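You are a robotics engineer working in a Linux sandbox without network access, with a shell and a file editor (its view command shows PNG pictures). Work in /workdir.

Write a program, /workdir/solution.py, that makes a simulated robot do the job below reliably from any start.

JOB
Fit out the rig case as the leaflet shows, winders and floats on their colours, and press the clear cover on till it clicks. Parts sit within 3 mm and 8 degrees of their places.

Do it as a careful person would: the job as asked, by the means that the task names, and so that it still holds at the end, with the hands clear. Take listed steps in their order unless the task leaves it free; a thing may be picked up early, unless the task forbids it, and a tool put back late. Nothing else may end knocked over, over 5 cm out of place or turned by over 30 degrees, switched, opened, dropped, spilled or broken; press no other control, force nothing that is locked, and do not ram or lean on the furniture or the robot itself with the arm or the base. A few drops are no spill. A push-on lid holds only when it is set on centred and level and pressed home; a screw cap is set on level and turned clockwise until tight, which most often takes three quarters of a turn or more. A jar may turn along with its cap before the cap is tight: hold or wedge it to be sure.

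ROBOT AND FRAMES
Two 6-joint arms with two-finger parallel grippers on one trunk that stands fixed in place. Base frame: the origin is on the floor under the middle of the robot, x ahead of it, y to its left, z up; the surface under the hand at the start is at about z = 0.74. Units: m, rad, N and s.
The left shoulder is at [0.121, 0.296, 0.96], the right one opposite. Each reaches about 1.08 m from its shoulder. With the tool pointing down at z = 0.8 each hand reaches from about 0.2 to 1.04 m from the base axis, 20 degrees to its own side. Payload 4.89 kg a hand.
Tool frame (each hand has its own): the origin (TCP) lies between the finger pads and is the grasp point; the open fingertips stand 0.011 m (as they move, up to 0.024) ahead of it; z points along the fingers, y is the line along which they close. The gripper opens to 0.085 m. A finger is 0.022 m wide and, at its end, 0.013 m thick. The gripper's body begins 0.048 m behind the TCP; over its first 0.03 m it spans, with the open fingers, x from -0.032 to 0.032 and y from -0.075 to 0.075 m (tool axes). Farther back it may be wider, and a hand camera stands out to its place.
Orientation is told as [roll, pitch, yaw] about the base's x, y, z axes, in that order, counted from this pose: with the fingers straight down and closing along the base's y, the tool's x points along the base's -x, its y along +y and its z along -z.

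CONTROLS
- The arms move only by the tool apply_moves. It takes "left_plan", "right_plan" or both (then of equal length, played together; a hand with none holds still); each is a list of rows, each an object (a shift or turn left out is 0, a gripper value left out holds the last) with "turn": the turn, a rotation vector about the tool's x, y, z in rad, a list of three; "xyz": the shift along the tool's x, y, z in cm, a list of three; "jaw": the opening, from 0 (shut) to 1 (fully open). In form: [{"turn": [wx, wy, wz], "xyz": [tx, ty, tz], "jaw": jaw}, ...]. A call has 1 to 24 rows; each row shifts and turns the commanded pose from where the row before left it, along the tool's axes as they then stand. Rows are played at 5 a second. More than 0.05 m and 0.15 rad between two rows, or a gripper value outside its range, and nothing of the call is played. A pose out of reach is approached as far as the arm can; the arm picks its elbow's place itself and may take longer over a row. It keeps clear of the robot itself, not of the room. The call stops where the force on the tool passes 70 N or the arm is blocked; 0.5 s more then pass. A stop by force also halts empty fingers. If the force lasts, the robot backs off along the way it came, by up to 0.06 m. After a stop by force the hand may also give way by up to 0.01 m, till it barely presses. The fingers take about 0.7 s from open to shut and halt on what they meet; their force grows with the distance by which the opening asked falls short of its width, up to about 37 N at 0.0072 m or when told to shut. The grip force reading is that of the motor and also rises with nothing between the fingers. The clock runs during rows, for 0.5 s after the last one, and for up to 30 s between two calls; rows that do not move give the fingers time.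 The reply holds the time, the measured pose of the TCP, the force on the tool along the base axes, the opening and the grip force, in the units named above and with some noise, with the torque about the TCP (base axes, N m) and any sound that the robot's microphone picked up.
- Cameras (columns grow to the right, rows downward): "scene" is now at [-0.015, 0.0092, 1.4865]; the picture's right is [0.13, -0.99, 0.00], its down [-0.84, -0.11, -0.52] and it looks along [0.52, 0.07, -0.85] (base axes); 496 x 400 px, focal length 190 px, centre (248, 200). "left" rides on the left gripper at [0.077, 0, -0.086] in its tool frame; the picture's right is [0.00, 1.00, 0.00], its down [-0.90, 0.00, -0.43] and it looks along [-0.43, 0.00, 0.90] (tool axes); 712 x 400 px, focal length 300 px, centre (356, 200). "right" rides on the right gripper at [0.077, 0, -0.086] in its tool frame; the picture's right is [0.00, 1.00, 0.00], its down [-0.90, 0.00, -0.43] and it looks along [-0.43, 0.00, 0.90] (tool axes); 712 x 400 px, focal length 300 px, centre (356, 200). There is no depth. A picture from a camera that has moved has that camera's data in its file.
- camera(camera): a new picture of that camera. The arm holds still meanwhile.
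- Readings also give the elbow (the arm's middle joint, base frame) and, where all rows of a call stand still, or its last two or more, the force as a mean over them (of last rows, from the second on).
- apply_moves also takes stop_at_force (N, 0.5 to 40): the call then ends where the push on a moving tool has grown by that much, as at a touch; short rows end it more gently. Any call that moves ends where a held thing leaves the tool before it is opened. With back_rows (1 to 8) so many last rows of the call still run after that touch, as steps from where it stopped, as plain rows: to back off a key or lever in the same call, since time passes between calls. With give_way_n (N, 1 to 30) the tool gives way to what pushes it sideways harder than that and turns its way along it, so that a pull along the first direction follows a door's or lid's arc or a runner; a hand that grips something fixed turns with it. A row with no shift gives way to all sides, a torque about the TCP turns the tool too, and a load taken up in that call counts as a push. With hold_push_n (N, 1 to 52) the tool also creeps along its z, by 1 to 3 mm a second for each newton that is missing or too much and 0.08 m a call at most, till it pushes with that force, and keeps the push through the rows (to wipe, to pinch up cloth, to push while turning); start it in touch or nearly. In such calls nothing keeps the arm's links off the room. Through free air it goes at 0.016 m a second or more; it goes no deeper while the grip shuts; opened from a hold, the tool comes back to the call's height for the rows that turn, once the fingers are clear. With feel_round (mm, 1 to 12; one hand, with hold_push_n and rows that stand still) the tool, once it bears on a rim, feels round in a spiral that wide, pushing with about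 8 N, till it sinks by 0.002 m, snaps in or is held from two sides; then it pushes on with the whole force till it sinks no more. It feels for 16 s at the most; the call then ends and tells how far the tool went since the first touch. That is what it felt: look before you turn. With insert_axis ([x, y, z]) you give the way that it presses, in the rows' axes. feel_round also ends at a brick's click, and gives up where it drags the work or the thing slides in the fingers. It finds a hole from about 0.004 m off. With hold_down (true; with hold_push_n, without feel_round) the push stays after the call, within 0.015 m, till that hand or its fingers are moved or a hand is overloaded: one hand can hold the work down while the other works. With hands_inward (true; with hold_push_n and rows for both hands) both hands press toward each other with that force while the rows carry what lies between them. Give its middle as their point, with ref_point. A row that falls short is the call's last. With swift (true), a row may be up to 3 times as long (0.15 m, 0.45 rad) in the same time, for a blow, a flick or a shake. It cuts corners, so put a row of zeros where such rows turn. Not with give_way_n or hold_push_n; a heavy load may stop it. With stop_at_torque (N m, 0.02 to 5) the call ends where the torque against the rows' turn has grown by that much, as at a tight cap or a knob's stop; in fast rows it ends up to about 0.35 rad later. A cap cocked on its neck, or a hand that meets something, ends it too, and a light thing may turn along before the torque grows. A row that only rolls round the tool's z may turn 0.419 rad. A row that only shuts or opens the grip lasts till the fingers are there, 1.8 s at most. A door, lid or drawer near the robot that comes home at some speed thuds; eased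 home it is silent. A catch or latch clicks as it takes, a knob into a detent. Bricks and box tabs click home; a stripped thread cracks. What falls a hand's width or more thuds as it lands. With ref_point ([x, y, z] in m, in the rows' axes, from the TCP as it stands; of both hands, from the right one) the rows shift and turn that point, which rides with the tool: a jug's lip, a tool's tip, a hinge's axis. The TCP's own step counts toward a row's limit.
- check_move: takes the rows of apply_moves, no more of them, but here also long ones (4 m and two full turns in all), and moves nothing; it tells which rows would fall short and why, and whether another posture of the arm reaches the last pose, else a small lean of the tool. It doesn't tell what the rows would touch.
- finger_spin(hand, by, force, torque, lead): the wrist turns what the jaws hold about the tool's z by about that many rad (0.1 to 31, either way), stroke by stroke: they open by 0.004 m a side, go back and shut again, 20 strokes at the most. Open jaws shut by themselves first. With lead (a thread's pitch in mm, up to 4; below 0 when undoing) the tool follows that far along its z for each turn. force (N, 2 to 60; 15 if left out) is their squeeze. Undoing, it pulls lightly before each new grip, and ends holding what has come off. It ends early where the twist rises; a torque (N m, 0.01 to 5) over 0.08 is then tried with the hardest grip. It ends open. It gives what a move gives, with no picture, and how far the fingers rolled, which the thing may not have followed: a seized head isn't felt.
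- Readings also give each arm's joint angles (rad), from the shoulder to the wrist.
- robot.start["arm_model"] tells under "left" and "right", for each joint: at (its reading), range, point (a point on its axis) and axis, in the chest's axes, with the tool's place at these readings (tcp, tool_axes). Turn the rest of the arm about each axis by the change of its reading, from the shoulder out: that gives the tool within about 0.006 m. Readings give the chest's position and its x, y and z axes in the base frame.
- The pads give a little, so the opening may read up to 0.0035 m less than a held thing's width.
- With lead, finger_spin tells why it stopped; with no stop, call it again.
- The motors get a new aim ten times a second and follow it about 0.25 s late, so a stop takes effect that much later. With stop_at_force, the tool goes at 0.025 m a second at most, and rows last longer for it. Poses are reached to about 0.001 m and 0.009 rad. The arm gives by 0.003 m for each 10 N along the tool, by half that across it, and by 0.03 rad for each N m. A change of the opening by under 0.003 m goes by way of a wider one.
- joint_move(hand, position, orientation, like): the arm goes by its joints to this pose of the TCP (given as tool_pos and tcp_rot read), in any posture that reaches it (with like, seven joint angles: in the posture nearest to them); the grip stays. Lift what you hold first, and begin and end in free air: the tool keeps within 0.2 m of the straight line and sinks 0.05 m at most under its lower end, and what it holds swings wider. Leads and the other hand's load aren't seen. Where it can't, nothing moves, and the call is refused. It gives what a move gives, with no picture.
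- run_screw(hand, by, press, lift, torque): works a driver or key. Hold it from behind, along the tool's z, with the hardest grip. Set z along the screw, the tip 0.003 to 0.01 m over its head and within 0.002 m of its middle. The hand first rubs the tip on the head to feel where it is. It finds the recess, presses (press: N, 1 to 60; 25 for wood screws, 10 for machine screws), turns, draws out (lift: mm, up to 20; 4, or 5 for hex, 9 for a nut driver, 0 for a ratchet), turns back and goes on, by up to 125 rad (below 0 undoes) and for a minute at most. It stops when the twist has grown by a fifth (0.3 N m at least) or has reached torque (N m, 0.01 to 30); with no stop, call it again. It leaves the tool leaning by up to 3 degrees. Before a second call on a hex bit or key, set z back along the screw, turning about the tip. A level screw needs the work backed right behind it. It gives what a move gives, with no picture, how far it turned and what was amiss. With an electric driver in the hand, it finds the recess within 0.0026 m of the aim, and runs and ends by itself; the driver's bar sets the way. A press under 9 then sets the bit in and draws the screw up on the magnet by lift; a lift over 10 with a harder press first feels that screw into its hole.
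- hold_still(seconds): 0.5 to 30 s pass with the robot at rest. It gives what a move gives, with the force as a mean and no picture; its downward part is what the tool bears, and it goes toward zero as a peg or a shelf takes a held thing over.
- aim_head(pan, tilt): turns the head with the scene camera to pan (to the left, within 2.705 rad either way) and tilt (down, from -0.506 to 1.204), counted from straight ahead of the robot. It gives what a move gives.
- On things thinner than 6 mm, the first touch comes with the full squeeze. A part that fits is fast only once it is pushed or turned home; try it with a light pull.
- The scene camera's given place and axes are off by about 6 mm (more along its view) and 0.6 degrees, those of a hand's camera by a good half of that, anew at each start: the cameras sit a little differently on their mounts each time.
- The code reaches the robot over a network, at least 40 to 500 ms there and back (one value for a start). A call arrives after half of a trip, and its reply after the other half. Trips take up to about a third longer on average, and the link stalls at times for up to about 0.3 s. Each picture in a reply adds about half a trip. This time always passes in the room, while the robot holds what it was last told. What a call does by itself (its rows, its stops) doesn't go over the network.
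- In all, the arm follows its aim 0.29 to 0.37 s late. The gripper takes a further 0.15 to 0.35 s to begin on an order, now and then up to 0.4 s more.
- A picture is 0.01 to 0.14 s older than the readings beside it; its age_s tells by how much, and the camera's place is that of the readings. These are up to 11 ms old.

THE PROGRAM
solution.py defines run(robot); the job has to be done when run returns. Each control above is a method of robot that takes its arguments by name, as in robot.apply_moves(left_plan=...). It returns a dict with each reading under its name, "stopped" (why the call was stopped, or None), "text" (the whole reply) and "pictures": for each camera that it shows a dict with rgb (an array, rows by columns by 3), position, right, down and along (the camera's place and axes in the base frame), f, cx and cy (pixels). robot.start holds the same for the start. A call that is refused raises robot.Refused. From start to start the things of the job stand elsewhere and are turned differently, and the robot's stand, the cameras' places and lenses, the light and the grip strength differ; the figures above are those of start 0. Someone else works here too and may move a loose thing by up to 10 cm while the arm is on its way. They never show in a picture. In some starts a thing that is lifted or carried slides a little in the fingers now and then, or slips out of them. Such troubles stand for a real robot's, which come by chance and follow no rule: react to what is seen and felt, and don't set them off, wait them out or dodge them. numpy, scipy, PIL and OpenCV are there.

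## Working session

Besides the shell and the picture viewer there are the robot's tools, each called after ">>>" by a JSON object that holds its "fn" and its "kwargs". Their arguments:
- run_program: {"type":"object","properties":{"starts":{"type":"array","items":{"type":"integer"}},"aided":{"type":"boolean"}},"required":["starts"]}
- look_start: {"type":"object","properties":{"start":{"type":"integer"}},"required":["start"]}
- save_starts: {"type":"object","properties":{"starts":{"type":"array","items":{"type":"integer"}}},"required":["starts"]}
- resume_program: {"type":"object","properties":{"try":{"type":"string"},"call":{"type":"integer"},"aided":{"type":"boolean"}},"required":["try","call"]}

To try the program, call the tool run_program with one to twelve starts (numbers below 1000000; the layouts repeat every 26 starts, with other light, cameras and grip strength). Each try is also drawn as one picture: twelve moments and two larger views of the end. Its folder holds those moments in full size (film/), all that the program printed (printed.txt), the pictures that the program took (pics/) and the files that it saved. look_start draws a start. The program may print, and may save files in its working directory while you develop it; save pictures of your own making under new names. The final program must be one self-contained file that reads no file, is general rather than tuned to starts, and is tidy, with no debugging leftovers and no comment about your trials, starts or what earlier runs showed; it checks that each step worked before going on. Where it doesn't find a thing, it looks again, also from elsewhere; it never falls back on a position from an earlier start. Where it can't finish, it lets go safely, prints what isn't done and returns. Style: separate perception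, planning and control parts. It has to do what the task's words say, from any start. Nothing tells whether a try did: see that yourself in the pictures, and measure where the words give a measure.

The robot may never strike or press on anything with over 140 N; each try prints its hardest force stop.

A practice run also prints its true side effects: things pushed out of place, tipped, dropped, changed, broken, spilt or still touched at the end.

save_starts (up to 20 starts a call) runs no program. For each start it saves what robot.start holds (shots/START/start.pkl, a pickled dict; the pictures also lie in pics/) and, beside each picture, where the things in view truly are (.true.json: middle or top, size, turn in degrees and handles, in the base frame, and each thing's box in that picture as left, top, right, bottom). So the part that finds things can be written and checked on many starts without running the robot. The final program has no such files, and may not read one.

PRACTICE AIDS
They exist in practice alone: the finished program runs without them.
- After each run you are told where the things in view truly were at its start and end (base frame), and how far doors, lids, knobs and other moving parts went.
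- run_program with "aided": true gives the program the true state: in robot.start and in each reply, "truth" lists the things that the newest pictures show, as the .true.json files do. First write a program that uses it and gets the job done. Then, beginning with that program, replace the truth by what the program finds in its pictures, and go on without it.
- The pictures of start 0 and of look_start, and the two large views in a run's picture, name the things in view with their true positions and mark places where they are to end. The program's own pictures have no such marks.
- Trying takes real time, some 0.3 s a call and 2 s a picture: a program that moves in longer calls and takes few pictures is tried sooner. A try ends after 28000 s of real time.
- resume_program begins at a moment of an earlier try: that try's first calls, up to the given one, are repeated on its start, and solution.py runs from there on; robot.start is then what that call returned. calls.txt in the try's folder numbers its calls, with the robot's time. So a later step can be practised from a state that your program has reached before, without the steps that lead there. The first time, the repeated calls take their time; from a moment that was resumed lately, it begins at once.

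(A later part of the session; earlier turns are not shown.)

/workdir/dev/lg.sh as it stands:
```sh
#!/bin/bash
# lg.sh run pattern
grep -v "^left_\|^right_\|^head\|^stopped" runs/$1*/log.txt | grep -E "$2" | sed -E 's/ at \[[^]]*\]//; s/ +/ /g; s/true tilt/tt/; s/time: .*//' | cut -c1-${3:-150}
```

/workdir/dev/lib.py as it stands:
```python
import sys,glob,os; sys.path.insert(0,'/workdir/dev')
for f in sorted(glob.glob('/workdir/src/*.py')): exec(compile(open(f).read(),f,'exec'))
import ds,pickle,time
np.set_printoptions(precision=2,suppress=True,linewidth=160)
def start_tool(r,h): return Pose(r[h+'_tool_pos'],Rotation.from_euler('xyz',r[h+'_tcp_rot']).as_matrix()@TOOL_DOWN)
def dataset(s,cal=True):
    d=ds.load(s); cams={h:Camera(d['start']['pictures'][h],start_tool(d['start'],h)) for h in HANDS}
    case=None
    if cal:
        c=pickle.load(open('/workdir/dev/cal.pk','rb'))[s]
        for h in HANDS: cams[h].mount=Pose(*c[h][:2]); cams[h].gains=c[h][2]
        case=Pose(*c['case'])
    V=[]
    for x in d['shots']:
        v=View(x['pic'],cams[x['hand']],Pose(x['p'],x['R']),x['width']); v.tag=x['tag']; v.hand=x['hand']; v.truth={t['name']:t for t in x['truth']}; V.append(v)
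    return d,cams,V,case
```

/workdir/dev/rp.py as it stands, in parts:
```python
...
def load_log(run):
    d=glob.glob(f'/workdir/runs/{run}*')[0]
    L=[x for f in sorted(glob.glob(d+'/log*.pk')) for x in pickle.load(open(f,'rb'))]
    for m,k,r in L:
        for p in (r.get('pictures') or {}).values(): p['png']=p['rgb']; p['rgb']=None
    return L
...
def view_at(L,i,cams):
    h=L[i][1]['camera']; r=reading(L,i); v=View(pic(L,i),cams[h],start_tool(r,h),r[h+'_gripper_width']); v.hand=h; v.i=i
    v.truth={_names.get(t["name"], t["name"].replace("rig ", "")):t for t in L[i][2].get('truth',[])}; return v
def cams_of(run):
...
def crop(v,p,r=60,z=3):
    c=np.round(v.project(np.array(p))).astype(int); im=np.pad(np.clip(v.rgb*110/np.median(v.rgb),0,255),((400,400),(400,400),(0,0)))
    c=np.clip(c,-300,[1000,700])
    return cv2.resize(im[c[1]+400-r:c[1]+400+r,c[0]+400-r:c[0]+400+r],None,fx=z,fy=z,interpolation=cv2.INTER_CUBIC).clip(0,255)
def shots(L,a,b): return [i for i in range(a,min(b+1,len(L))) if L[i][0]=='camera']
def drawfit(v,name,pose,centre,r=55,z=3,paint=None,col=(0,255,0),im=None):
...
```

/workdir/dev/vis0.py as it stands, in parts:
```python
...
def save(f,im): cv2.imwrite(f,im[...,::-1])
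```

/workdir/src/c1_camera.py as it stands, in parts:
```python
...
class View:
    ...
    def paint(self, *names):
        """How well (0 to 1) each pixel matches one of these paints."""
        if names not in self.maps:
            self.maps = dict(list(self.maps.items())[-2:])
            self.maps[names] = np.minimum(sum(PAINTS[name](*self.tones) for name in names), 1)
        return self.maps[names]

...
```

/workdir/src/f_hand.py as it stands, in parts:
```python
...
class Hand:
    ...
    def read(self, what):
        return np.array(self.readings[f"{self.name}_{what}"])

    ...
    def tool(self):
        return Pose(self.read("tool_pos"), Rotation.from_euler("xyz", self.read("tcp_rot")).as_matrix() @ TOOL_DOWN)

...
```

>>> {"fn": "run_program", "kwargs": {"starts": [254,255,256,257,258,259,292,303,295,289], "aided": true}}

```text
start 254: the program ran to its end; ended at 1002 s after 624 calls; force stops 0; side effects: none; picture: runs/030_start254/film.png
truly, at the start (base frame, m): rig case middle [0.431, -0.17, 0.752], turned 79.0 degrees; long divider middle [0.54, 0.195, 0.77], turned -90.0 degrees; short divider middle [0.415, 0.265, 0.77], turned -90.0 degrees; red rig winder middle [0.733, 0.128, 0.766], turned 92.0 degrees; orange rig winder middle [0.731, 0.071, 0.766], turned 43.0 degrees; yellow rig winder middle [0.455, 0.289, 0.775], turned -48.0 degrees; green rig winder middle [0.527, 0.384, 0.766], turned -130.0 degrees; blue rig winder middle [0.722, 0.192, 0.766], turned -77.0 degrees; spare hook tub middle [0.444, 0.193, 0.766], turned -112.0 degrees; small sinker middle [0.564, 0.07, 0.767], turned -169.0 degrees; medium sinker middle [0.436, 0.392, 0.76], turned 51.0 degrees; large sinker middle [0.396, 0.038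, 0.771], turned 59.0 degrees; orange float middle [0.734, 0.3, 0.767], turned -120.0 degrees; white float middle [0.584, 0.161, 0.776], turned -165.0 degrees; clear cover middle [0.651, -0.148, 0.782], turned -96.0 degrees; case parts board middle [0.52, 0.195, 0.753], turned -90.0 degrees
truly, at the end (base frame, m): rig case middle [0.429, -0.171, 0.752], turned 79.0 degrees; long divider middle [0.428, -0.171, 0.766], turned -101.0 degrees; short divider middle [0.467, -0.161, 0.766], turned -11.0 degrees; red rig winder middle [0.374, -0.259, 0.771], turned 78.0 degrees; orange rig winder middle [0.38, -0.226, 0.771], turned 78.0 degrees; yellow rig winder middle [0.387, -0.192, 0.771], turned -101.0 degrees; green rig winder middle [0.394, -0.16, 0.771], turned -101.0 degrees; blue rig winder middle [0.401, -0.126, 0.771], turned -102.0 degrees; spare hook tub middle [0.409, -0.078, 0.762], turned -136.0 degrees; medium sinker middle [0.455, -0.233, 0.765], turned -68.0 degrees; large sinker middle [0.463, -0.193, 0.767], turned 20.0 degrees; orange float middle [0.476, -0.129, 0.772], turned 92.0 degrees; white float middle [0.484, -0.088, 0.772], turned 157.0 degrees; clear cover middle [0.429, -0.171, 0.794], turned -101.0 degrees
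orange float: it slipped out of the fingers
white float: it slipped out of the fingers
cover: it slipped out of the fingers
The rig case is fitted out and closed.

start 255: the program ran to its end; ended at 1447 s after 949 calls; force stops 0; side effects: none; picture: runs/030_start255/film.png
truly, at the start (base frame, m): rig case middle [0.356, -0.195, 0.752], turned -84.0 degrees; long divider middle [0.44, 0.145, 0.77], turned -90.0 degrees; short divider middle [0.315, 0.215, 0.77], turned -90.0 degrees; red rig winder middle [0.504, -0.05, 0.766], turned 145.0 degrees; orange rig winder middle [0.444, 0.343, 0.766], turned -89.0 degrees; yellow rig winder middle [0.648, 0.279, 0.766], turned 96.0 degrees; green rig winder middle [0.403, -0.005, 0.775], turned 139.0 degrees; blue rig winder middle [0.535, 0.121, 0.775], turned 93.0 degrees; spare hook tub middle [0.297, 0.302, 0.766], turned 120.0 degrees; medium sinker middle [0.247, 0.142, 0.76], turned 172.0 degrees; large sinker middle [0.62, 0.019, 0.762], turned 63.0 degrees; orange float middle [0.243, 0.018, 0.767], turned 172.0 degrees; white float middle [0.406, 0.22, 0.776], turned 47.0 degrees; clear cover middle [0.569, -0.199, 0.782], turned -101.0 degrees; case parts board middle [0.42, 0.145, 0.753], turned -90.0 degrees; red beaded hook middle [0.509, -0.512, 0.756], turned -76.0 degrees
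truly, at the end (base frame, m): rig case middle [0.355, -0.196, 0.752], turned -85.0 degrees; long divider middle [0.355, -0.196, 0.766], turned -85.0 degrees; short divider middle [0.321, -0.217, 0.766], turned -175.0 degrees; red rig winder middle [0.504, -0.05, 0.766], turned 145.0 degrees; orange rig winder middle [0.384, -0.13, 0.771], turned -85.0 degrees; yellow rig winder middle [0.388, -0.164, 0.771], turned 95.0 degrees; green rig winder middle [0.391, -0.198, 0.771], turned 95.0 degrees; blue rig winder middle [0.395, -0.232, 0.771], turned 95.0 degrees; spare hook tub middle [0.399, -0.28, 0.762], turned 62.0 degrees; small sinker middle [0.308, -0.107, 0.763], turned -110.0 degrees; medium sinker middle [0.312, -0.143, 0.765], turned 80.0 degrees; large sinker middle [0.315, -0.184, 0.767], turned 101.0 degrees; orange float middle [0.322, -0.25, 0.772], turned -142.0 degrees; white float middle [0.326, -0.291, 0.772], turned -36.0 degrees; clear cover middle [0.569, -0.199, 0.782], turned -101.0 degrees
short divider: it slipped out of the fingers
red winder: it isn't where it was
red winder: it isn't where it was
red winder: it isn't where it was
red winder: it isn't where it was
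red winder: it isn't where it was
red winder: it isn't where it was
red winder: it isn't where it was
red winder: it isn't where it was
red winder: it isn't where it was
red winder: it isn't where it was
blue winder: it slipped out of the fingers
medium sinker: it slipped out of the fingers
red winder: it isn't where it was
red winder: it isn't where it was
red winder: it isn't where it was
red winder: it isn't where it was
red winder: it isn't where it was
red winder: it isn't where it was
red winder: it isn't where it was
red winder: it isn't where it was
red winder: it isn't where it was
red winder: it isn't where it was
red winder: it isn't where it was
red winder: it isn't where it was
red winder: it isn't where it was
red winder: it isn't where it was
red winder: it isn't where it was
red winder: it isn't where it was
red winder: it isn't where it was
red winder: it isn't where it was
red winder: it isn't where it was
red winder: it isn't where it was
Not in place: red winder, cover

start 256: the program ran to its end; ended at 852 s after 541 calls; force stops 0; side effects: none; picture: runs/030_start256/film.png
truly, at the start (base frame, m): rig case middle [0.296, -0.305, 0.752], turned -85.0 degrees; long divider middle [0.39, 0.045, 0.77], turned -90.0 degrees; short divider middle [0.265, 0.115, 0.77], turned -90.0 degrees; red rig winder middle [0.579, 0.172, 0.766], turned -39.0 degrees; orange rig winder middle [0.418, -0.121, 0.775], turned -3.0 degrees; yellow rig winder middle [0.531, 0.03, 0.766], turned -75.0 degrees; green rig winder middle [0.536, -0.024, 0.766], turned 129.0 degrees; blue rig winder middle [0.562, -0.081, 0.748], turned -157.0 degrees; spare hook tub middle [0.183, 0.082, 0.757], turned -46.0 degrees; medium sinker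 middle [0.422, 0.105, 0.769], turned -31.0 degrees; large sinker middle [0.309, 0.081, 0.771], turned 71.0 degrees; orange float middle [0.393, 0.211, 0.776], turned 65.0 degrees; white float middle [0.353, 0.125, 0.776], turned -45.0 degrees; clear cover middle [0.485, -0.29, 0.782], turned -90.0 degrees; case leaflet middle [0.689, -0.121, 0.873], turned -86.0 degrees; case parts board middle [0.37, 0.045, 0.753], turned -90.0 degrees
truly, at the end (base frame, m): rig case middle [0.295, -0.306, 0.752], turned -85.0 degrees; long divider middle [0.295, -0.306, 0.766], turned -85.0 degrees; short divider middle [0.261, -0.327, 0.766], turned -174.0 degrees; red rig winder middle [0.321, -0.206, 0.771], turned -85.0 degrees; orange rig winder middle [0.325, -0.24, 0.771], turned 95.0 degrees; yellow rig winder middle [0.328, -0.273, 0.771], turned -84.0 degrees; green rig winder middle [0.332, -0.308, 0.771], turned 96.0 degrees; blue rig winder middle [0.335, -0.341, 0.771], turned -85.0 degrees; spare hook tub middle [0.339, -0.389, 0.762], turned 148.0 degrees; small sinker middle [0.248, -0.216, 0.763], turned 175.0 degrees; medium sinker middle [0.252, -0.253, 0.765], turned -97.0 degrees; large sinker middle [0.256, -0.295, 0.767], turned 42.0 degrees; orange float middle [0.262, -0.359, 0.772], turned -50.0 degrees; white float middle [0.266, -0.401, 0.772], turned -134.0 degrees; clear cover middle [0.295, -0.306, 0.794], turned -85.0 degrees
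The rig case is fitted out and closed.

start 257: the program ran to its end; ended at 876 s after 518 calls; force stops 0; side effects: none; picture: runs/030_start257/film.png
truly, at the start (base frame, m): rig case middle [0.435, -0.229, 0.752], turned 77.0 degrees; long divider middle [0.53, 0.151, 0.77], turned -92.0 degrees; short divider middle [0.408, 0.226, 0.77], turned -92.0 degrees; red rig winder middle [0.783, 0.066, 0.766], turned 82.0 degrees; orange rig winder middle [0.634, -0.007, 0.775], turned -73.0 degrees; yellow rig winder middle [0.452, 0.302, 0.775], turned 4.0 degrees; green rig winder middle [0.374, 0.219, 0.775], turned -22.0 degrees; blue rig winder middle [0.395, 0.306, 0.775], turned -112.0 degrees; spare hook tub middle [0.376, 0.008, 0.766], turned -2.0 degrees; medium sinker middle [0.538, -0.012, 0.769], turned 170.0 degrees; large sinker middle [0.638, 0.043, 0.771], turned 1.0 degrees; orange float middle [0.725, -0.084, 0.767], turned -128.0 degrees; white float middle [0.701, 0.151, 0.767], turned 0.0 degrees; clear cover middle [0.673, -0.252, 0.782], turned -93.0 degrees; case parts board middle [0.51, 0.151, 0.753], turned -92.0 degrees; red beaded hook middle [0.609, -0.512, 0.756], turned -76.0 degrees
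truly, at the end (base frame, m): rig case middle [0.433, -0.231, 0.752], turned 77.0 degrees; long divider middle [0.433, -0.231, 0.766], turned -103.0 degrees; short divider middle [0.471, -0.221, 0.766], turned 167.0 degrees; red rig winder middle [0.376, -0.317, 0.771], turned 77.0 degrees; orange rig winder middle [0.383, -0.283, 0.771], turned -103.0 degrees; yellow rig winder middle [0.39, -0.251, 0.771], turned -103.0 degrees; green rig winder middle [0.398, -0.217, 0.771], turned -103.0 degrees; blue rig winder middle [0.407, -0.185, 0.771], turned -103.0 degrees; spare hook tub middle [0.417, -0.138, 0.762], turned -4.0 degrees; small sinker middle [0.449, -0.33, 0.763], turned -3.0 degrees; medium sinker middle [0.457, -0.294, 0.765], turned 105.0 degrees; large sinker middle [0.466, -0.254, 0.767], turned -51.0 degrees; orange float middle [0.481, -0.19, 0.772], turned 162.0 degrees; white float middle [0.49, -0.149, 0.772], turned -43.0 degrees; clear cover middle [0.433, -0.231, 0.794], turned -103.0 degrees
The rig case is fitted out and closed.

start 258: the program ran to its end; ended at 1002 s after 586 calls; force stops 0; side effects: none; picture: runs/030_start258/film.png
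truly, at the start (base frame, m): rig case middle [0.345, -0.297, 0.752], turned 80.0 degrees; long divider middle [0.44, 0.095, 0.77], turned -90.0 degrees; short divider middle [0.315, 0.165, 0.77], turned -90.0 degrees; red rig winder middle [0.394, 0.207, 0.775], turned 116.0 degrees; orange rig winder middle [0.496, -0.12, 0.748], turned 32.0 degrees; yellow rig winder middle [0.496, 0.258, 0.775], turned -35.0 degrees; green rig winder middle [0.302, 0.243, 0.775], turned -166.0 degrees; blue rig winder middle [0.47, 0.148, 0.775], turned -3.0 degrees; spare hook tub middle [0.282, -0.033, 0.766], turned 30.0 degrees; small sinker middle [0.637, 0.162, 0.758], turned 13.0 degrees; medium sinker middle [0.381, 0.072, 0.769], turned 102.0 degrees; large sinker middle [0.59, 0.135, 0.751], turned 91.0 degrees; orange float middle [0.621, -0.021, 0.767], turned 144.0 degrees; white float middle [0.248, 0.082, 0.767], turned -151.0 degrees; clear cover middle [0.547, -0.285, 0.782], turned -97.0 degrees; case leaflet middle [0.773, -0.106, 0.873], turned -94.0 degrees
truly, at the end (base frame, m): rig case middle [0.346, -0.294, 0.752], turned 80.0 degrees; long divider middle [0.346, -0.294, 0.766], turned -100.0 degrees; short divider middle [0.384, -0.283, 0.766], turned -10.0 degrees; red rig winder middle [0.294, -0.384, 0.771], turned 80.0 degrees; orange rig winder middle [0.3, -0.35, 0.771], turned -100.0 degrees; yellow rig winder middle [0.306, -0.316, 0.771], turned -100.0 degrees; green rig winder middle [0.312, -0.283, 0.771], turned -100.0 degrees; blue rig winder middle [0.318, -0.25, 0.771], turned -100.0 degrees; spare hook tub middle [0.324, -0.202, 0.762], turned 38.0 degrees; medium sinker middle [0.374, -0.356, 0.765], turned 45.0 degrees; large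 sinker middle [0.381, -0.316, 0.767], turned 25.0 degrees; orange float middle [0.392, -0.252, 0.772], turned 75.0 degrees; white float middle [0.4, -0.21, 0.772], turned -167.0 degrees; clear cover middle [0.346, -0.294, 0.794], turned -100.0 degrees
The rig case is fitted out and closed.

start 259: the program ran to its end; ended at 797 s after 518 calls; force stops 0; side effects: none; picture: runs/030_start259/film.png
truly, at the start (base frame, m): rig case middle [0.418, -0.214, 0.752], turned 94.0 degrees; long divider middle [0.54, 0.195, 0.77], turned -90.0 degrees; short divider middle [0.415, 0.265, 0.77], turned -90.0 degrees; red rig winder middle [0.453, 0.101, 0.775], turned 0.0 degrees; orange rig winder middle [0.453, 0.348, 0.775], turned -102.0 degrees; yellow rig winder middle [0.713, 0.129, 0.766], turned 101.0 degrees; green rig winder middle [0.776, 0.283, 0.766], turned -124.0 degrees; blue rig winder middle [0.722, 0.036, 0.766], turned -34.0 degrees; spare hook tub middle [0.35, 0.07, 0.757], turned -91.0 degrees; small sinker middle [0.701, 0.17, 0.758], turned -121.0 degrees; medium sinker middle [0.739, 0.229, 0.76], turned -9.0 degrees; large sinker middle [0.442, 0.172, 0.771], turned 103.0 degrees; orange float middle [0.47, -0.044, 0.767], turned 110.0 degrees; white float middle [0.7, 0.32, 0.767], turned 164.0 degrees; clear cover middle [0.647, -0.155, 0.782], turned -93.0 degrees; case parts board middle [0.52, 0.195, 0.753], turned -90.0 degrees
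truly, at the end (base frame, m): rig case middle [0.417, -0.215, 0.752], turned 94.0 degrees; long divider middle [0.416, -0.216, 0.766], turned -86.0 degrees; short divider middle [0.451, -0.195, 0.766], turned -175.0 degrees; red rig winder middle [0.388, -0.314, 0.771], turned -86.0 degrees; orange rig winder middle [0.384, -0.281, 0.771], turned -86.0 degrees; yellow rig winder middle [0.382, -0.246, 0.771], turned 94.0 degrees; green rig winder middle [0.38, -0.213, 0.771], turned -86.0 degrees; blue rig winder middle [0.377, -0.179, 0.771], turned -87.0 degrees; spare hook tub middle [0.374, -0.133, 0.762], turned -55.0 degrees; small sinker middle [0.462, -0.305, 0.763], turned -164.0 degrees; medium sinker middle [0.458, -0.269, 0.765], turned -75.0 degrees; large sinker middle [0.456, -0.228, 0.767], turned 66.0 degrees; orange float middle [0.45, -0.163, 0.772], turned 58.0 degrees; white float middle [0.448, -0.12, 0.772], turned 124.0 degrees; clear cover middle [0.417, -0.215, 0.794], turned -86.0 degrees
The rig case is fitted out and closed.

start 292: the program ran to its end; ended at 872 s after 533 calls; force stops 0; side effects: none; picture: runs/030_start292/film.png
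truly, at the start (base frame, m): rig case middle [0.304, -0.284, 0.752], turned -105.0 degrees; long divider middle [0.39, 0.095, 0.77], turned -90.0 degrees; short divider middle [0.265, 0.165, 0.77], turned -90.0 degrees; red rig winder middle [0.267, 0.011, 0.775], turned -118.0 degrees; orange rig winder middle [0.358, -0.046, 0.775], turned 162.0 degrees; yellow rig winder middle [0.587, 0.255, 0.766], turned 103.0 degrees; green rig winder middle [0.564, -0.093, 0.766], turned -87.0 degrees; blue rig winder middle [0.587, 0.019, 0.766], turned -138.0 degrees; spare hook tub middle [0.281, -0.066, 0.766], turned 23.0 degrees; small sinker middle [0.455, 0.204, 0.767], turned 34.0 degrees; medium sinker middle [0.353, 0.289, 0.76], turned -165.0 degrees; large sinker middle [0.503, -0.029, 0.771], turned -51.0 degrees; orange float middle [0.254, 0.245, 0.776], turned -17.0 degrees; white float middle [0.199, 0.183, 0.767], turned -171.0 degrees; clear cover middle [0.532, -0.283, 0.782], turned -77.0 degrees; case parts board middle [0.37, 0.095, 0.753], turned -90.0 degrees
truly, at the end (base frame, m): rig case middle [0.303, -0.286, 0.752], turned -105.0 degrees; long divider middle [0.303, -0.287, 0.766], turned -105.0 degrees; short divider middle [0.264, -0.294, 0.766], turned -15.0 degrees; red rig winder middle [0.363, -0.202, 0.771], turned -105.0 degrees; orange rig winder middle [0.354, -0.235, 0.771], turned -105.0 degrees; yellow rig winder middle [0.346, -0.268, 0.771], turned 75.0 degrees; green rig winder middle [0.336, -0.3, 0.771], turned -105.0 degrees; blue rig winder middle [0.327, -0.333, 0.771], turned -106.0 degrees; spare hook tub middle [0.314, -0.38, 0.762], turned 18.0 degrees; small sinker middle [0.291, -0.186, 0.763], turned -23.0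 degrees; medium sinker middle [0.28, -0.222, 0.765], turned 140.0 degrees; large sinker middle [0.27, -0.262, 0.767], turned -87.0 degrees; orange float middle [0.253, -0.325, 0.772], turned 50.0 degrees; white float middle [0.242, -0.365, 0.772], turned -117.0 degrees; clear cover middle [0.303, -0.286, 0.794], turned -105.0 degrees
The rig case is fitted out and closed.

start 303: the program ran to its end; ended at 937 s after 589 calls; force stops 0; side effects: none; picture: runs/030_start303/film.png
truly, at the start (base frame, m): rig case middle [0.654, -0.256, 0.752], turned -42.0 degrees; long divider middle [0.491, 0.06, 0.77], turned -45.0 degrees; short divider middle [0.354, 0.021, 0.77], turned -45.0 degrees; red rig winder middle [0.336, 0.179, 0.766], turned -78.0 degrees; orange rig winder middle [0.429, -0.124, 0.766], turned 28.0 degrees; yellow rig winder middle [0.433, 0.187, 0.775], turned 149.0 degrees; green rig winder middle [0.476, 0.238, 0.775], turned 50.0 degrees; blue rig winder middle [0.475, 0.024, 0.775], turned 49.0 degrees; spare hook tub middle [0.659, 0.122, 0.757], turned -32.0 degrees; medium sinker middle [0.543, -0.163, 0.749], turned -136.0 degrees; large sinker middle [0.402, -0.074, 0.771], turned 152.0 degrees; orange float middle [0.63, -0.046, 0.767], turned -45.0 degrees; white float middle [0.506, -0.16, 0.761], turned 133.0 degrees; clear cover middle [0.8, -0.11, 0.782], turned -45.0 degrees; yellow beaded hook middle [0.874, -0.482, 0.756], turned -37.0 degrees; blue beaded hook middle [0.946, -0.434, 0.756], turned -51.0 degrees
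truly, at the end (base frame, m): rig case middle [0.654, -0.256, 0.752], turned -41.0 degrees; long divider middle [0.654, -0.256, 0.766], turned -41.0 degrees; short divider middle [0.645, -0.294, 0.766], turned -131.0 degrees; red rig winder middle [0.605, -0.165, 0.771], turned -41.0 degrees; orange rig winder middle [0.63, -0.187, 0.771], turned -41.0 degrees; yellow rig winder middle [0.656, -0.21, 0.771], turned 139.0 degrees; green rig winder middle [0.682, -0.232, 0.771], turned 139.0 degrees; blue rig winder middle [0.708, -0.254, 0.771], turned -41.0 degrees; spare hook tub middle [0.744, -0.286, 0.762], turned -20.0 degrees; small sinker middle [0.559, -0.223, 0.763], turned -99.0 degrees; medium sinker middle [0.587, -0.248, 0.765], turned -75.0 degrees; large sinker middle [0.618, -0.275, 0.767], turned 116.0 degrees; orange float middle [0.667, -0.317, 0.772], turned -89.0 degrees; white float middle [0.698, -0.345, 0.772], turned -147.0 degrees; clear cover middle [0.654, -0.256, 0.794], turned -41.0 degrees
small sinker: it slipped out of the fingers
The rig case is fitted out and closed.

start 295: the program ran to its end; ended at 943 s after 542 calls; force stops 0; side effects: none; picture: runs/030_start295/film.png
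truly, at the start (base frame, m): rig case middle [0.347, -0.313, 0.752], turned -99.0 degrees; long divider middle [0.44, 0.095, 0.77], turned -90.0 degrees; short divider middle [0.315, 0.165, 0.77], turned -90.0 degrees; red rig winder middle [0.424, 0.281, 0.766], turned -84.0 degrees; orange rig winder middle [0.602, 0.087, 0.766], turned 75.0 degrees; yellow rig winder middle [0.303, 0.087, 0.775], turned -169.0 degrees; green rig winder middle [0.281, -0.073, 0.775], turned -119.0 degrees; blue rig winder middle [0.617, 0.257, 0.748], turned -167.0 degrees; spare hook tub middle [0.605, -0.021, 0.757], turned -102.0 degrees; medium sinker middle [0.595, 0.028, 0.76], turned -92.0 degrees; large sinker middle [0.618, 0.183, 0.762], turned -62.0 degrees; orange float middle [0.453, 0.24, 0.776], turned -73.0 degrees; white float middle [0.613, -0.105, 0.767], turned 142.0 degrees; clear cover middle [0.55, -0.304, 0.782], turned -95.0 degrees; case parts board middle [0.42, 0.095, 0.753], turned -90.0 degrees; case leaflet middle [0.783, -0.1, 0.873], turned -96.0 degrees
truly, at the end (base frame, m): rig case middle [0.35, -0.314, 0.752], turned -98.0 degrees; long divider middle [0.35, -0.314, 0.766], turned -98.0 degrees; short divider middle [0.313, -0.327, 0.766], turned -8.0 degrees; red rig winder middle [0.399, -0.223, 0.771], turned -98.0 degrees; orange rig winder middle [0.394, -0.257, 0.771], turned 82.0 degrees; yellow rig winder middle [0.39, -0.291, 0.771], turned -98.0 degrees; green rig winder middle [0.385, -0.325, 0.771], turned -98.0 degrees; blue rig winder middle [0.38, -0.358, 0.771], turned 82.0 degrees; spare hook tub middle [0.373, -0.404, 0.762], turned -110.0 degrees; small sinker middle [0.325, -0.216, 0.763], turned 1.0 degrees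; medium sinker middle [0.32, -0.253, 0.765], turned -154.0 degrees; large sinker middle [0.314, -0.294, 0.767], turned -117.0 degrees; orange float middle [0.305, -0.358, 0.772], turned -155.0 degrees; white float middle [0.298, -0.4, 0.772], turned 112.0 degrees; clear cover middle [0.35, -0.314, 0.794], turned -98.0 degrees
The rig case is fitted out and closed.

start 289: the program ran to its end; ended at 872 s after 485 calls; force stops 0; side effects: none; picture: runs/030_start289/film.png
truly, at the start (base frame, m): rig case middle [0.394, -0.155, 0.752], turned -85.0 degrees; long divider middle [0.49, 0.195, 0.77], turned -90.0 degrees; short divider middle [0.365, 0.265, 0.77], turned -90.0 degrees; red rig winder middle [0.649, 0.297, 0.766], turned -7.0 degrees; orange rig winder middle [0.318, 0.23, 0.766], turned 169.0 degrees; yellow rig winder middle [0.681, 0.172, 0.766], turned 68.0 degrees; green rig winder middle [0.696, 0.037, 0.766], turned 99.0 degrees; blue rig winder middle [0.708, 0.299, 0.766], turned 131.0 degrees; spare hook tub middle [0.474, 0.035, 0.766], turned -58.0 degrees; large sinker middle [0.46, 0.177, 0.771], turned -156.0 degrees; orange float middle [0.555, 0.105, 0.776], turned 146.0 degrees; white float middle [0.693, 0.227, 0.767], turned -112.0 degrees; clear cover middle [0.627, -0.133, 0.782], turned -87.0 degrees; red beaded hook middle [0.559, -0.462, 0.756], turned -76.0 degrees; case parts board middle [0.47, 0.195, 0.753], turned -90.0 degrees; case leaflet middle [0.848, 0.035, 0.873], turned -88.0 degrees
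truly, at the end (base frame, m): rig case middle [0.393, -0.155, 0.752], turned -85.0 degrees; long divider middle [0.393, -0.155, 0.766], turned -85.0 degrees; short divider middle [0.359, -0.176, 0.766], turned -175.0 degrees; red rig winder middle [0.422, -0.055, 0.771], turned -85.0 degrees; orange rig winder middle [0.424, -0.089, 0.771], turned 95.0 degrees; yellow rig winder middle [0.427, -0.123, 0.771], turned 95.0 degrees; green rig winder middle [0.429, -0.157, 0.771], turned 95.0 degrees; blue rig winder middle [0.432, -0.191, 0.771], turned 95.0 degrees; spare hook tub middle [0.436, -0.238, 0.762], turned -27.0 degrees; small sinker middle [0.347, -0.065, 0.763], turned -67.0 degrees; medium sinker middle [0.351, -0.102, 0.765], turned -75.0 degrees; large sinker middle [0.354, -0.143, 0.767], turned 162.0 degrees; orange float middle [0.359, -0.208, 0.772], turned 82.0 degrees; white float middle [0.363, -0.25, 0.772], turned -157.0 degrees; clear cover middle [0.393, -0.155, 0.794], turned -85.0 degrees
The rig case is fitted out and closed.
```

```bash
cd /workdir; dev/lg.sh 030_start255 "red winder|plan" 140 | sed -n 1,16p; n=$(grep -m1 "confirm red" runs/030_start255/log.txt | sed -E 's/ *\[([0-9]+).*/\1/'); echo $n; python3 - <<E
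exec(open('/workdir/dev/rp.py').read())
run='030_start255'; L=load_log(run); cams=cams_of(run); idx=shots(L,0,$n)[-3:]
from PIL import Image
ims=[]
for i in idx:
    v=view_at(L,i,cams); t=v.truth['red winder']; print(i,t['centre'],t['yaw'],t['tilt'],v.tool.p,v.tool.R.round(2))
    ims.append(np.vstack([crop(v,t['centre'],110,2), np.dstack([drawfit(v,'red winder',None,t['centre'],110,2,paint=v.paint('red','line')*v.clear)])]))
Image.fromarray(np.hstack(ims).astype(np.uint8)).save('v/a.png')
E
```

```text
 [77] survey red winder 0.00 tilt 60.3 yaw 179.8 | err [-0.2 0.6 -0.2] tt 96 yaw 145.0
 plan left 3.5 0.0 refused 0
 plan left 4.2 0.0 refused 0
 plan left 4.2 0.0 refused 0
 [162] examine red winder 0.89 tilt 60.6 yaw 145.2 | err [-0.3 0.6 0.4] tt 96 yaw 145.0
 plan left 12.5 3 refused 0
 [168] confirm red winder 0.00 tilt 60.6 yaw 145.2 | err [-0.3 0.6 0.4] tt 96 yaw 145.0
red winder: it isn't where it was
 [174] examine red winder 0.89 tilt 60.5 yaw 146.1 | err [-0. 0.4 0. ] tt 96 yaw 145.0
 plan left 12.5 3 refused 0
 [180] confirm red winder 0.00 tilt 60.5 yaw 146.1 | err [-0. 0.4 0. ] tt 96 yaw 145.0
red winder: it isn't where it was
 [186] examine red winder 0.89 tilt 60.5 yaw 147.3 | err [-0.1 0.4 0.5] tt 96 yaw 145.0
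 plan left 12.5 3 refused 0
 [192] confirm red winder 0.00 tilt 60.5 yaw 147.3 | err [-0.1 0.4 0.5] tt 96 yaw 145.0
red winder: it isn't where it was
168
159 [0.504, -0.05, 0.766] 145.0 96 [ 0.5  -0.05  0.87] [[-0.71  0.7  -0.  ]
 [ 0.7   0.71  0.  ]
 [ 0.    0.   -1.  ]]
162 [0.504, -0.05, 0.766] 145.0 96 [ 0.5  -0.05  0.87] [[-0.71 -0.71 -0.  ]
 [-0.71  0.71  0.  ]
 [-0.    0.   -1.  ]]
168 [0.504, -0.05, 0.766] 145.0 96 [ 0.53 -0.04  0.86] [[-0.13 -0.71 -0.69]
 [-0.78  0.5  -0.37]
 [ 0.61  0.49 -0.62]]
```

View /workdir/v/a.png

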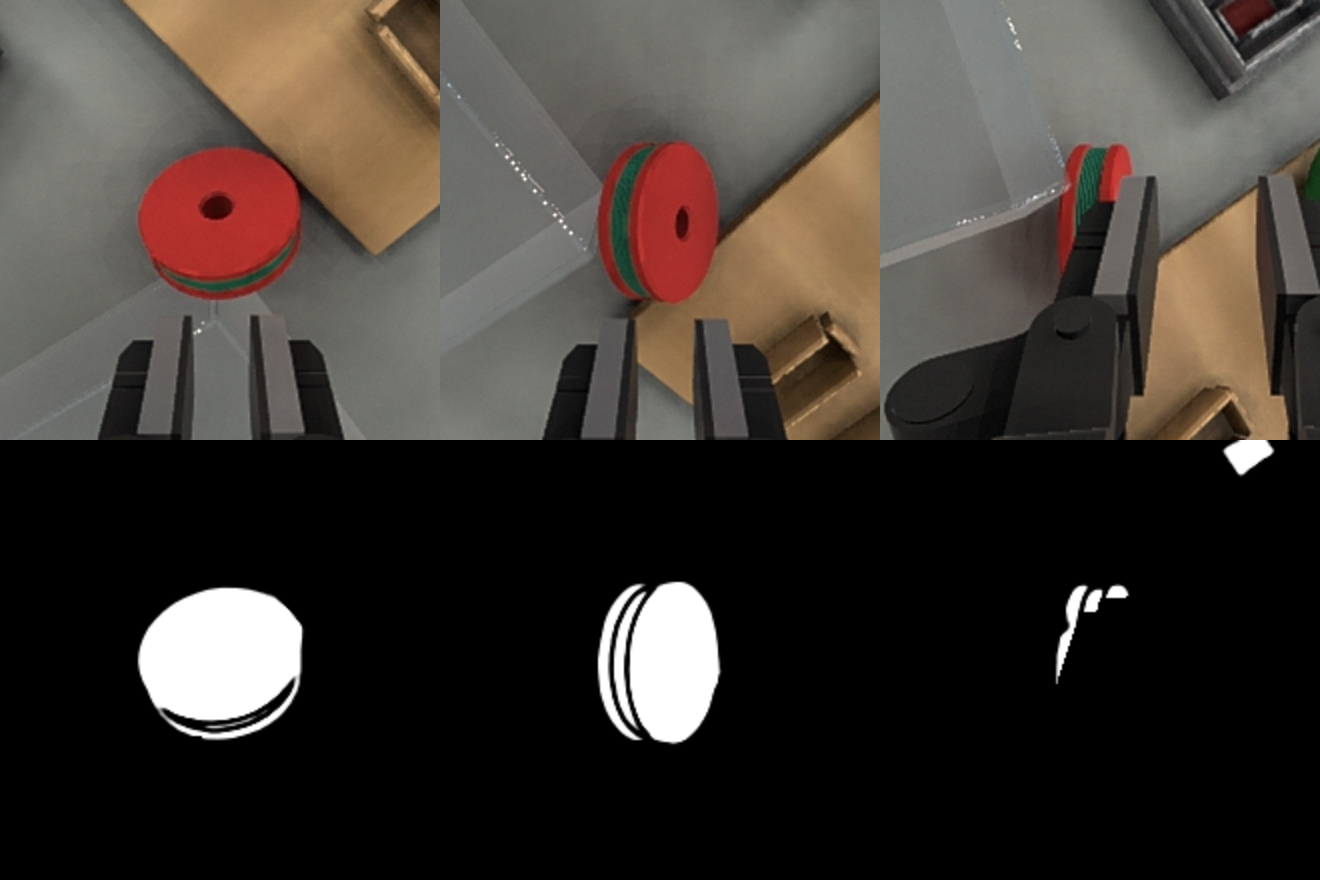

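```bash
cd /workdir && python3 - <<'E'
import glob,re,numpy as np
tot=over=0; n=0; nover=0
for d in sorted(glob.glob('runs/02[0-47-9]*')+glob.glob('runs/03*')):
    try: L=open(d+'/log.txt').read().split('\n')
    except: continue
    cov=None; g=None
    for i,l in enumerate(L):
        m=re.match(r'\s+\[(\d+)\] (\w+) (.*) (\d.\d\d) at \[(.*)\] tilt (\S+) yaw (\S+) \| err \[(.*)\] true tilt (\S+) yaw (\S+)',l)
        if not m: continue
        p=np.array(m[5].split(),float); e=np.array(m[8].split(),float)
        if m[2]=='survey' and m[3]=='cover': cov=(p,np.radians(float(m[7])))
        if m[2]=='gripped' and m[3]!='cover': g=p
        if m[2]=='held' and g is not None and cov:
            pts=g+np.linspace(0,1,100)[:,None]*(p-g)-cov[0]; c,s=np.cos(cov[1]),np.sin(cov[1])
            x=pts[:,0]*c+pts[:,1]*s; y=-pts[:,0]*s+pts[:,1]*c
            f=((abs(x)<123)&(abs(y)<75)).mean(); tot+=1; over+=f; nover+=f>0; g=None
        if m[2]=='lost':
            nxt=[re.match(r'\s+\[(\d+)\] (\w+) (.*) (\d.\d\d) at \[(.*)\] tilt (\S+) yaw (\S+) \| err \[(.*)\] true tilt (\S+) yaw (\S+)',x) for x in L[i+1:i+30]]
            nxt=[x for x in nxt if x and x[3]==m[3]]
            if nxt:
                x=nxt[0]; t=np.array(x[5].split(),float)-np.array(x[8].split(),float)
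                print(d[5:],m[3][:14].ljust(14),'from',g.round() if g is not None else None,'hand',p.round(),'->',t.round(),x[9])
            g=None
print(tot,over/tot,nover/tot)
E
```

```text
020_start29 long divider   from [490. 195. 770.] hand [484. 215. 878.] -> [518. 190. 751.] 90
020_start29 long divider   from [518. 190. 751.] hand [474. 140. 880.] -> [514. 143. 751.] 90
020_start29 long divider   from [549. 152. 751.] hand [441.  18. 886.] -> [438.  38. 779.] 5
020_start29 long divider   from [438.  38. 780.] hand [ 396. -143.  882.] -> [ 397. -148.  776.] 5
020_start29 short divider  from [393. 257. 771.] hand [399. 263. 881.] -> [415. 277. 762.] 90
020_start29 short divider  from [415. 278. 762.] hand [354.  39. 882.] -> [349.  57. 747.] 91
020_start33 long divider   from [440.  95. 770.] hand [439.  96. 882.] -> [449.  90. 770.] 0
020_start33 long divider   from [449.  90. 770.] hand [417. -12. 881.] -> [417.  -8. 770.] 0
020_start33 long divider   from [418.  -9. 770.] hand [398. -66. 884.] -> [417. -57. 754.] 96
020_start33 long divider   from [427. -55. 753.] hand [ 357. -190.  881.] -> [ 388. -206.  766.] 90
020_start33 short divider  from [313. 165. 770.] hand [312. 163. 882.] -> [340. 133. 751.] 90
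020_start33 short divider  from [340. 133. 751.] hand [310. -72. 881.] -> [294. -45. 751.] 90
020_start33 short divider  from [263. -38. 750.] hand [315. 171. 881.] -> [231. 231. 742.] 90
020_start52 long divider   from [440. 245. 770.] hand [441. 245. 881.] -> [414. 245. 760.] 116
020_start52 long divider   from [413. 232. 760.] hand [374.  50. 884.] -> [442.  54. 750.] 91
020_start52 long divider   from [461.  62. 750.] hand [378.  63. 883.] -> [377.  95. 780.] 175
020_start52 long divider   from [377.  94. 779.] hand [329. -78. 880.] -> [328. -85. 775.] 175
020_start52 short divider  from [325. 316. 770.] hand [319. 317. 882.] -> [281. 328. 749.] 104
020_start92 long divider   from [389.  45. 770.] hand [391.  40. 882.] -> [417.  38. 751.] 90
020_start92 long divider   from [416.  38. 751.] hand [ 338. -136.  887.] -> [ 382. -141.  758.] 90
020_start92 long divider   from [ 380. -126.  760.] hand [368. -28. 880.] -> [368. -12. 770.] 0
020_start92 long divider   from [368. -12. 770.] hand [ 305. -256.  882.] -> [ 282. -261.  765.] 90
020_start92 short divider  from [265. 115. 770.] hand [264. 126. 886.] -> [292. 100. 751.] 90
021_start104 long divider   from [440. 245. 771.] hand [443. 247. 882.] -> [442. 239. 751.] 90
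021_start104 short divider  from [316. 315. 770.] hand [320. 317. 880.] -> [350. 282. 755.] 86
021_start107 long divider   from [490. 195. 770.] hand [492. 215. 880.] -> [490. 196. 780.] 5
021_start107 short divider  from [365. 265. 770.] hand [364. 184. 882.] -> [372. 210. 751.] 90
021_start109 red winder     from [279. 275. 775.] hand [293. 275. 883.] -> [279. 279. 775.] 1
021_start109 orange winder  from [434. 217. 775.] hand [430. 213. 889.] -> [422. 248. 766.] 104
021_start109 yellow winder  from [359. 336. 766.] hand [368. 338. 872.] -> [345. 332. 766.] 68
021_start109 green winder   from [463. -12. 775.] hand [466.  -7. 873.] -> [497. -44. 753.] 97
021_start109 blue winder    from [204. 288. 768.] hand [212. 270. 885.] -> [193. 276. 748.] 90
021_start110 red winder     from [267.  12. 775.] hand [ 321. -108.  887.] -> [ 322. -107.  766.] 1
021_start110 orange winder  from [358. -46. 776.] hand [ 353. -148.  873.] -> [456. -97. 753.] 84
021_start110 yellow winder  from [588. 256. 765.] hand [493.  54. 875.] -> [538. 546.   8.] 90
021_start110 green winder   from [564. -93. 766.] hand [ 470. -183.  887.] -> [ 480. -182.  822.] 21
021_start110 blue winder    from [588.  20. 766.] hand [ 454. -165.  887.] -> [364. -69. 757.] 90
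021_start111 long divider   from [440.  95. 770.] hand [435.  91. 880.] -> [435.  91. 770.] 0
021_start111 short divider  from [315. 165. 770.] hand [311. 169. 881.] -> [345. 192. 751.] 90
021_start114 tub            from [365.  24. 766.] hand [366.  20. 875.] -> [366.  19. 766.] 0
021_start114 tub            from [365.  18. 766.] hand [ 394. -141.  876.] -> [398. -97. 761.] 88
021_start114 orange float   from [357. 101. 776.] hand [353.  95. 879.] -> [384.   8.  13.] 90
021_start114 white float    from [306.  95. 770.] hand [313.  98. 882.] -> [ 370. -172.   13.] 90
021_start115 small sinker   from [405.  66. 764.] hand [407.  69. 870.] -> [407.  67. 767.] 0
021_start115 small sinker   from [407.  67. 767.] hand [384.   5. 868.] -> [410.  -3. 756.] 90
021_start115 medium sinker  from [ 325. -100.  769.] hand [ 321. -103.  873.] -> [ 322. -102.  769.] 0
021_start115 medium sinker  from [ 322. -103.  769.] hand [ 312. -177.  872.] -> [ 328. -140.  749.] 90
021_start115 large sinker   from [ 616. -136.  760.] hand [ 612. -138.  876.] -> [641. -75. 751.] 90
021_start115 large sinker   from [641. -74. 751.] hand [634. -81. 862.] -> [636. -18. 751.] 90
021_start115 large sinker   from [308. -99. 771.] hand [ 305. -132.  878.] -> [ 247. -183.  751.] 90
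021_start118 long divider   from [389.  45. 770.] hand [ 336. -148.  882.] -> [ 315. -153.  766.] 90
021_start118 short divider  from [264. 115. 770.] hand [264. 126. 868.] -> [264. 114. 770.] 0
021_start118 short divider  from [263. 114. 770.] hand [258. 126. 882.] -> [219. 107. 749.] 84
021_start120 tub            from [234. 335. 766.] hand [241. 329. 876.] -> [240. 328. 766.] 0
021_start120 orange float   from [409. 360. 776.] hand [410. 360. 882.] -> [412. 361. 776.] 0
021_start120 orange float   from [412. 360. 776.] hand [387. 270. 881.] -> [318. 285. 762.] 90
021_start120 white float    from [317. 231. 778.] hand [315. 232. 882.] -> [296. 219. 762.] 90
021_start120 white float    from [257.  43. 761.] hand [247. -10. 862.] -> [322.  94. 762.] 99
021_start122 small sinker   from [566.  75. 767.] hand [570.  69. 868.] -> [579.  67. 767.] 0
021_start122 medium sinker  from [447.  38. 766.] hand [448.  40. 874.] -> [474.  16. 758.] 90
021_start122 large sinker   from [601. 244. 769.] hand [594. 247. 878.] -> [620. 217. 760.] 90
021_start122 orange float   from [631. 100. 778.] hand [631.  98. 880.] -> [623. 114. 762.] 90
021_start122 white float    from [ 429. -104.  767.] hand [ 430. -104.  878.] -> [ 489. -142.  753.] 90
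021_start129 red winder     from [452. 101. 775.] hand [ 392. -290.  886.] -> [ 392. -318.  772.] 88
021_start129 tub            from [351.  71. 757.] hand [369. -82. 877.] -> [364. -35. 761.] 88
021_start129 medium sinker  from [739. 230. 760.] hand [739. 230. 846.] -> [741. 220. 760.] 0
021_start129 medium sinker  from [741. 220. 757.] hand [ 488. -217.  873.] -> [ 479. -252.  754.] 90
021_start129 white float    from [701. 319. 769.] hand [ 453. -117.  882.] -> [ 448. -120.  772.] 6
022_start133 short divider  from [364. 265. 770.] hand [363. 264. 860.] -> [364. 266. 770.] 0
022_start135 medium sinker  from [268. -14. 769.] hand [ 252. -172.  874.] -> [257. -93. 749.] 90
022_start135 medium sinker  from [251. -74. 760.] hand [251. -73. 870.] -> [269. -99. 749.] 90
022_start136 yellow winder  from [586. 256. 766.] hand [510.  89. 887.] -> [537. 191. 766.] 51
022_start139 yellow winder  from [303.  87. 776.] hand [303.  87. 888.] -> [303.  87. 775.] 0
023_start173 long divider   from [491.  59. 770.] hand [491.  59. 866.] -> [491.  60. 770.] 0
023_start173 blue winder    from [476.  24. 775.] hand [476.  25. 876.] -> [474.  23. 775.] 1
023_start173 medium sinker  from [470. -95. 769.] hand [470. -95. 861.] -> [469. -95. 769.] 0
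023_start175 blue winder    from [441. 119. 776.] hand [441. 119. 887.] -> [442. 119. 775.] 1
023_start175 medium sinker  from [640. 146. 749.] hand [581.  75. 865.] -> [545. 129. 758.] 90
023_start177 large sinker   from [620.  19. 762.] hand [620.  19. 876.] -> [617.  21. 762.] 0
023_start181 yellow winder  from [712. 128. 767.] hand [712. 129. 878.] -> [714. 129. 766.] 0
024_start150 white float    from [584. 161. 776.] hand [536.  38. 880.] -> [583. 104. 762.] 90
024_start179 medium sinker  from [538. -12. 769.] hand [538. -12. 874.] -> [ 586. -124.  749.] 90
024_start179 medium sinker  from [571. -81. 749.] hand [563. -82. 845.] -> [594. -76. 749.] 90
027_start210 long divider   from [390.  95. 770.] hand [391.  95. 863.] -> [390.  96. 770.] 0
027_start211 long divider   from [490. 195. 770.] hand [490. 215. 862.] -> [490. 195. 770.] 0
027_start213 short divider  from [265. 215. 771.] hand [265. 212. 872.] -> [265. 216. 770.] 0
027_start213 small sinker   from [450. 276. 767.] hand [449. 276. 875.] -> [449. 276. 767.] 0
027_start213 small sinker   from [449. 275. 767.] hand [448. 275. 870.] -> [448. 293. 756.] 90
027_start213 cover          from None hand [ 489. -222.  927.] -> [ 489. -222.  782.] 0
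027_start214 yellow winder  from [587. 255. 766.] hand [ 392. -165.  888.] -> [424. -48. 757.] 90
027_start217 medium sinker  from [595.  28. 760.] hand [ 416. -152.  873.] -> [495. -73. 769.] 0
028_start240 white float    from [199. 182. 769.] hand [ 250. -363.  880.] -> [ 172. -491.  749.] 31
029_start244 large sinker   from [403. 277. 762.] hand [402. 277. 846.] -> [402. 277. 762.] 0
029_start250 medium sinker  from [318. 161. 766.] hand [317. 162. 876.] -> [424. 102. 758.] 90
029_start250 medium sinker  from [259.  51. 758.] hand [257.  56. 860.] -> [255.  51. 758.] 90
029_start250 cover          from None hand [ 491. -152.  900.] -> [ 488. -153.  782.] 0
030_start254 orange float   from [734. 300. 767.] hand [733. 299. 879.] -> [752. 301. 752.] 75
030_start254 white float    from [584. 162. 776.] hand [585. 162. 884.] -> [585. 161. 776.] 0
030_start254 cover          from None hand [ 652. -148.  910.] -> [ 656. -146.  782.] 0
030_start255 short divider  from [315. 215. 770.] hand [314. 215. 880.] -> [315. 214. 770.] 0
030_start255 blue winder    from [535. 122. 775.] hand [484.  -3. 887.] -> [539. 134. 770.] 81
030_start255 medium sinker  from [248. 142. 760.] hand [247. 143. 846.] -> [243. 142. 760.] 0
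030_start303 small sinker   from [266.  72. 767.] hand [266.  73. 848.] -> [266.  70. 767.] 0
874 0.012814645308924481 0.08695652173913043
```

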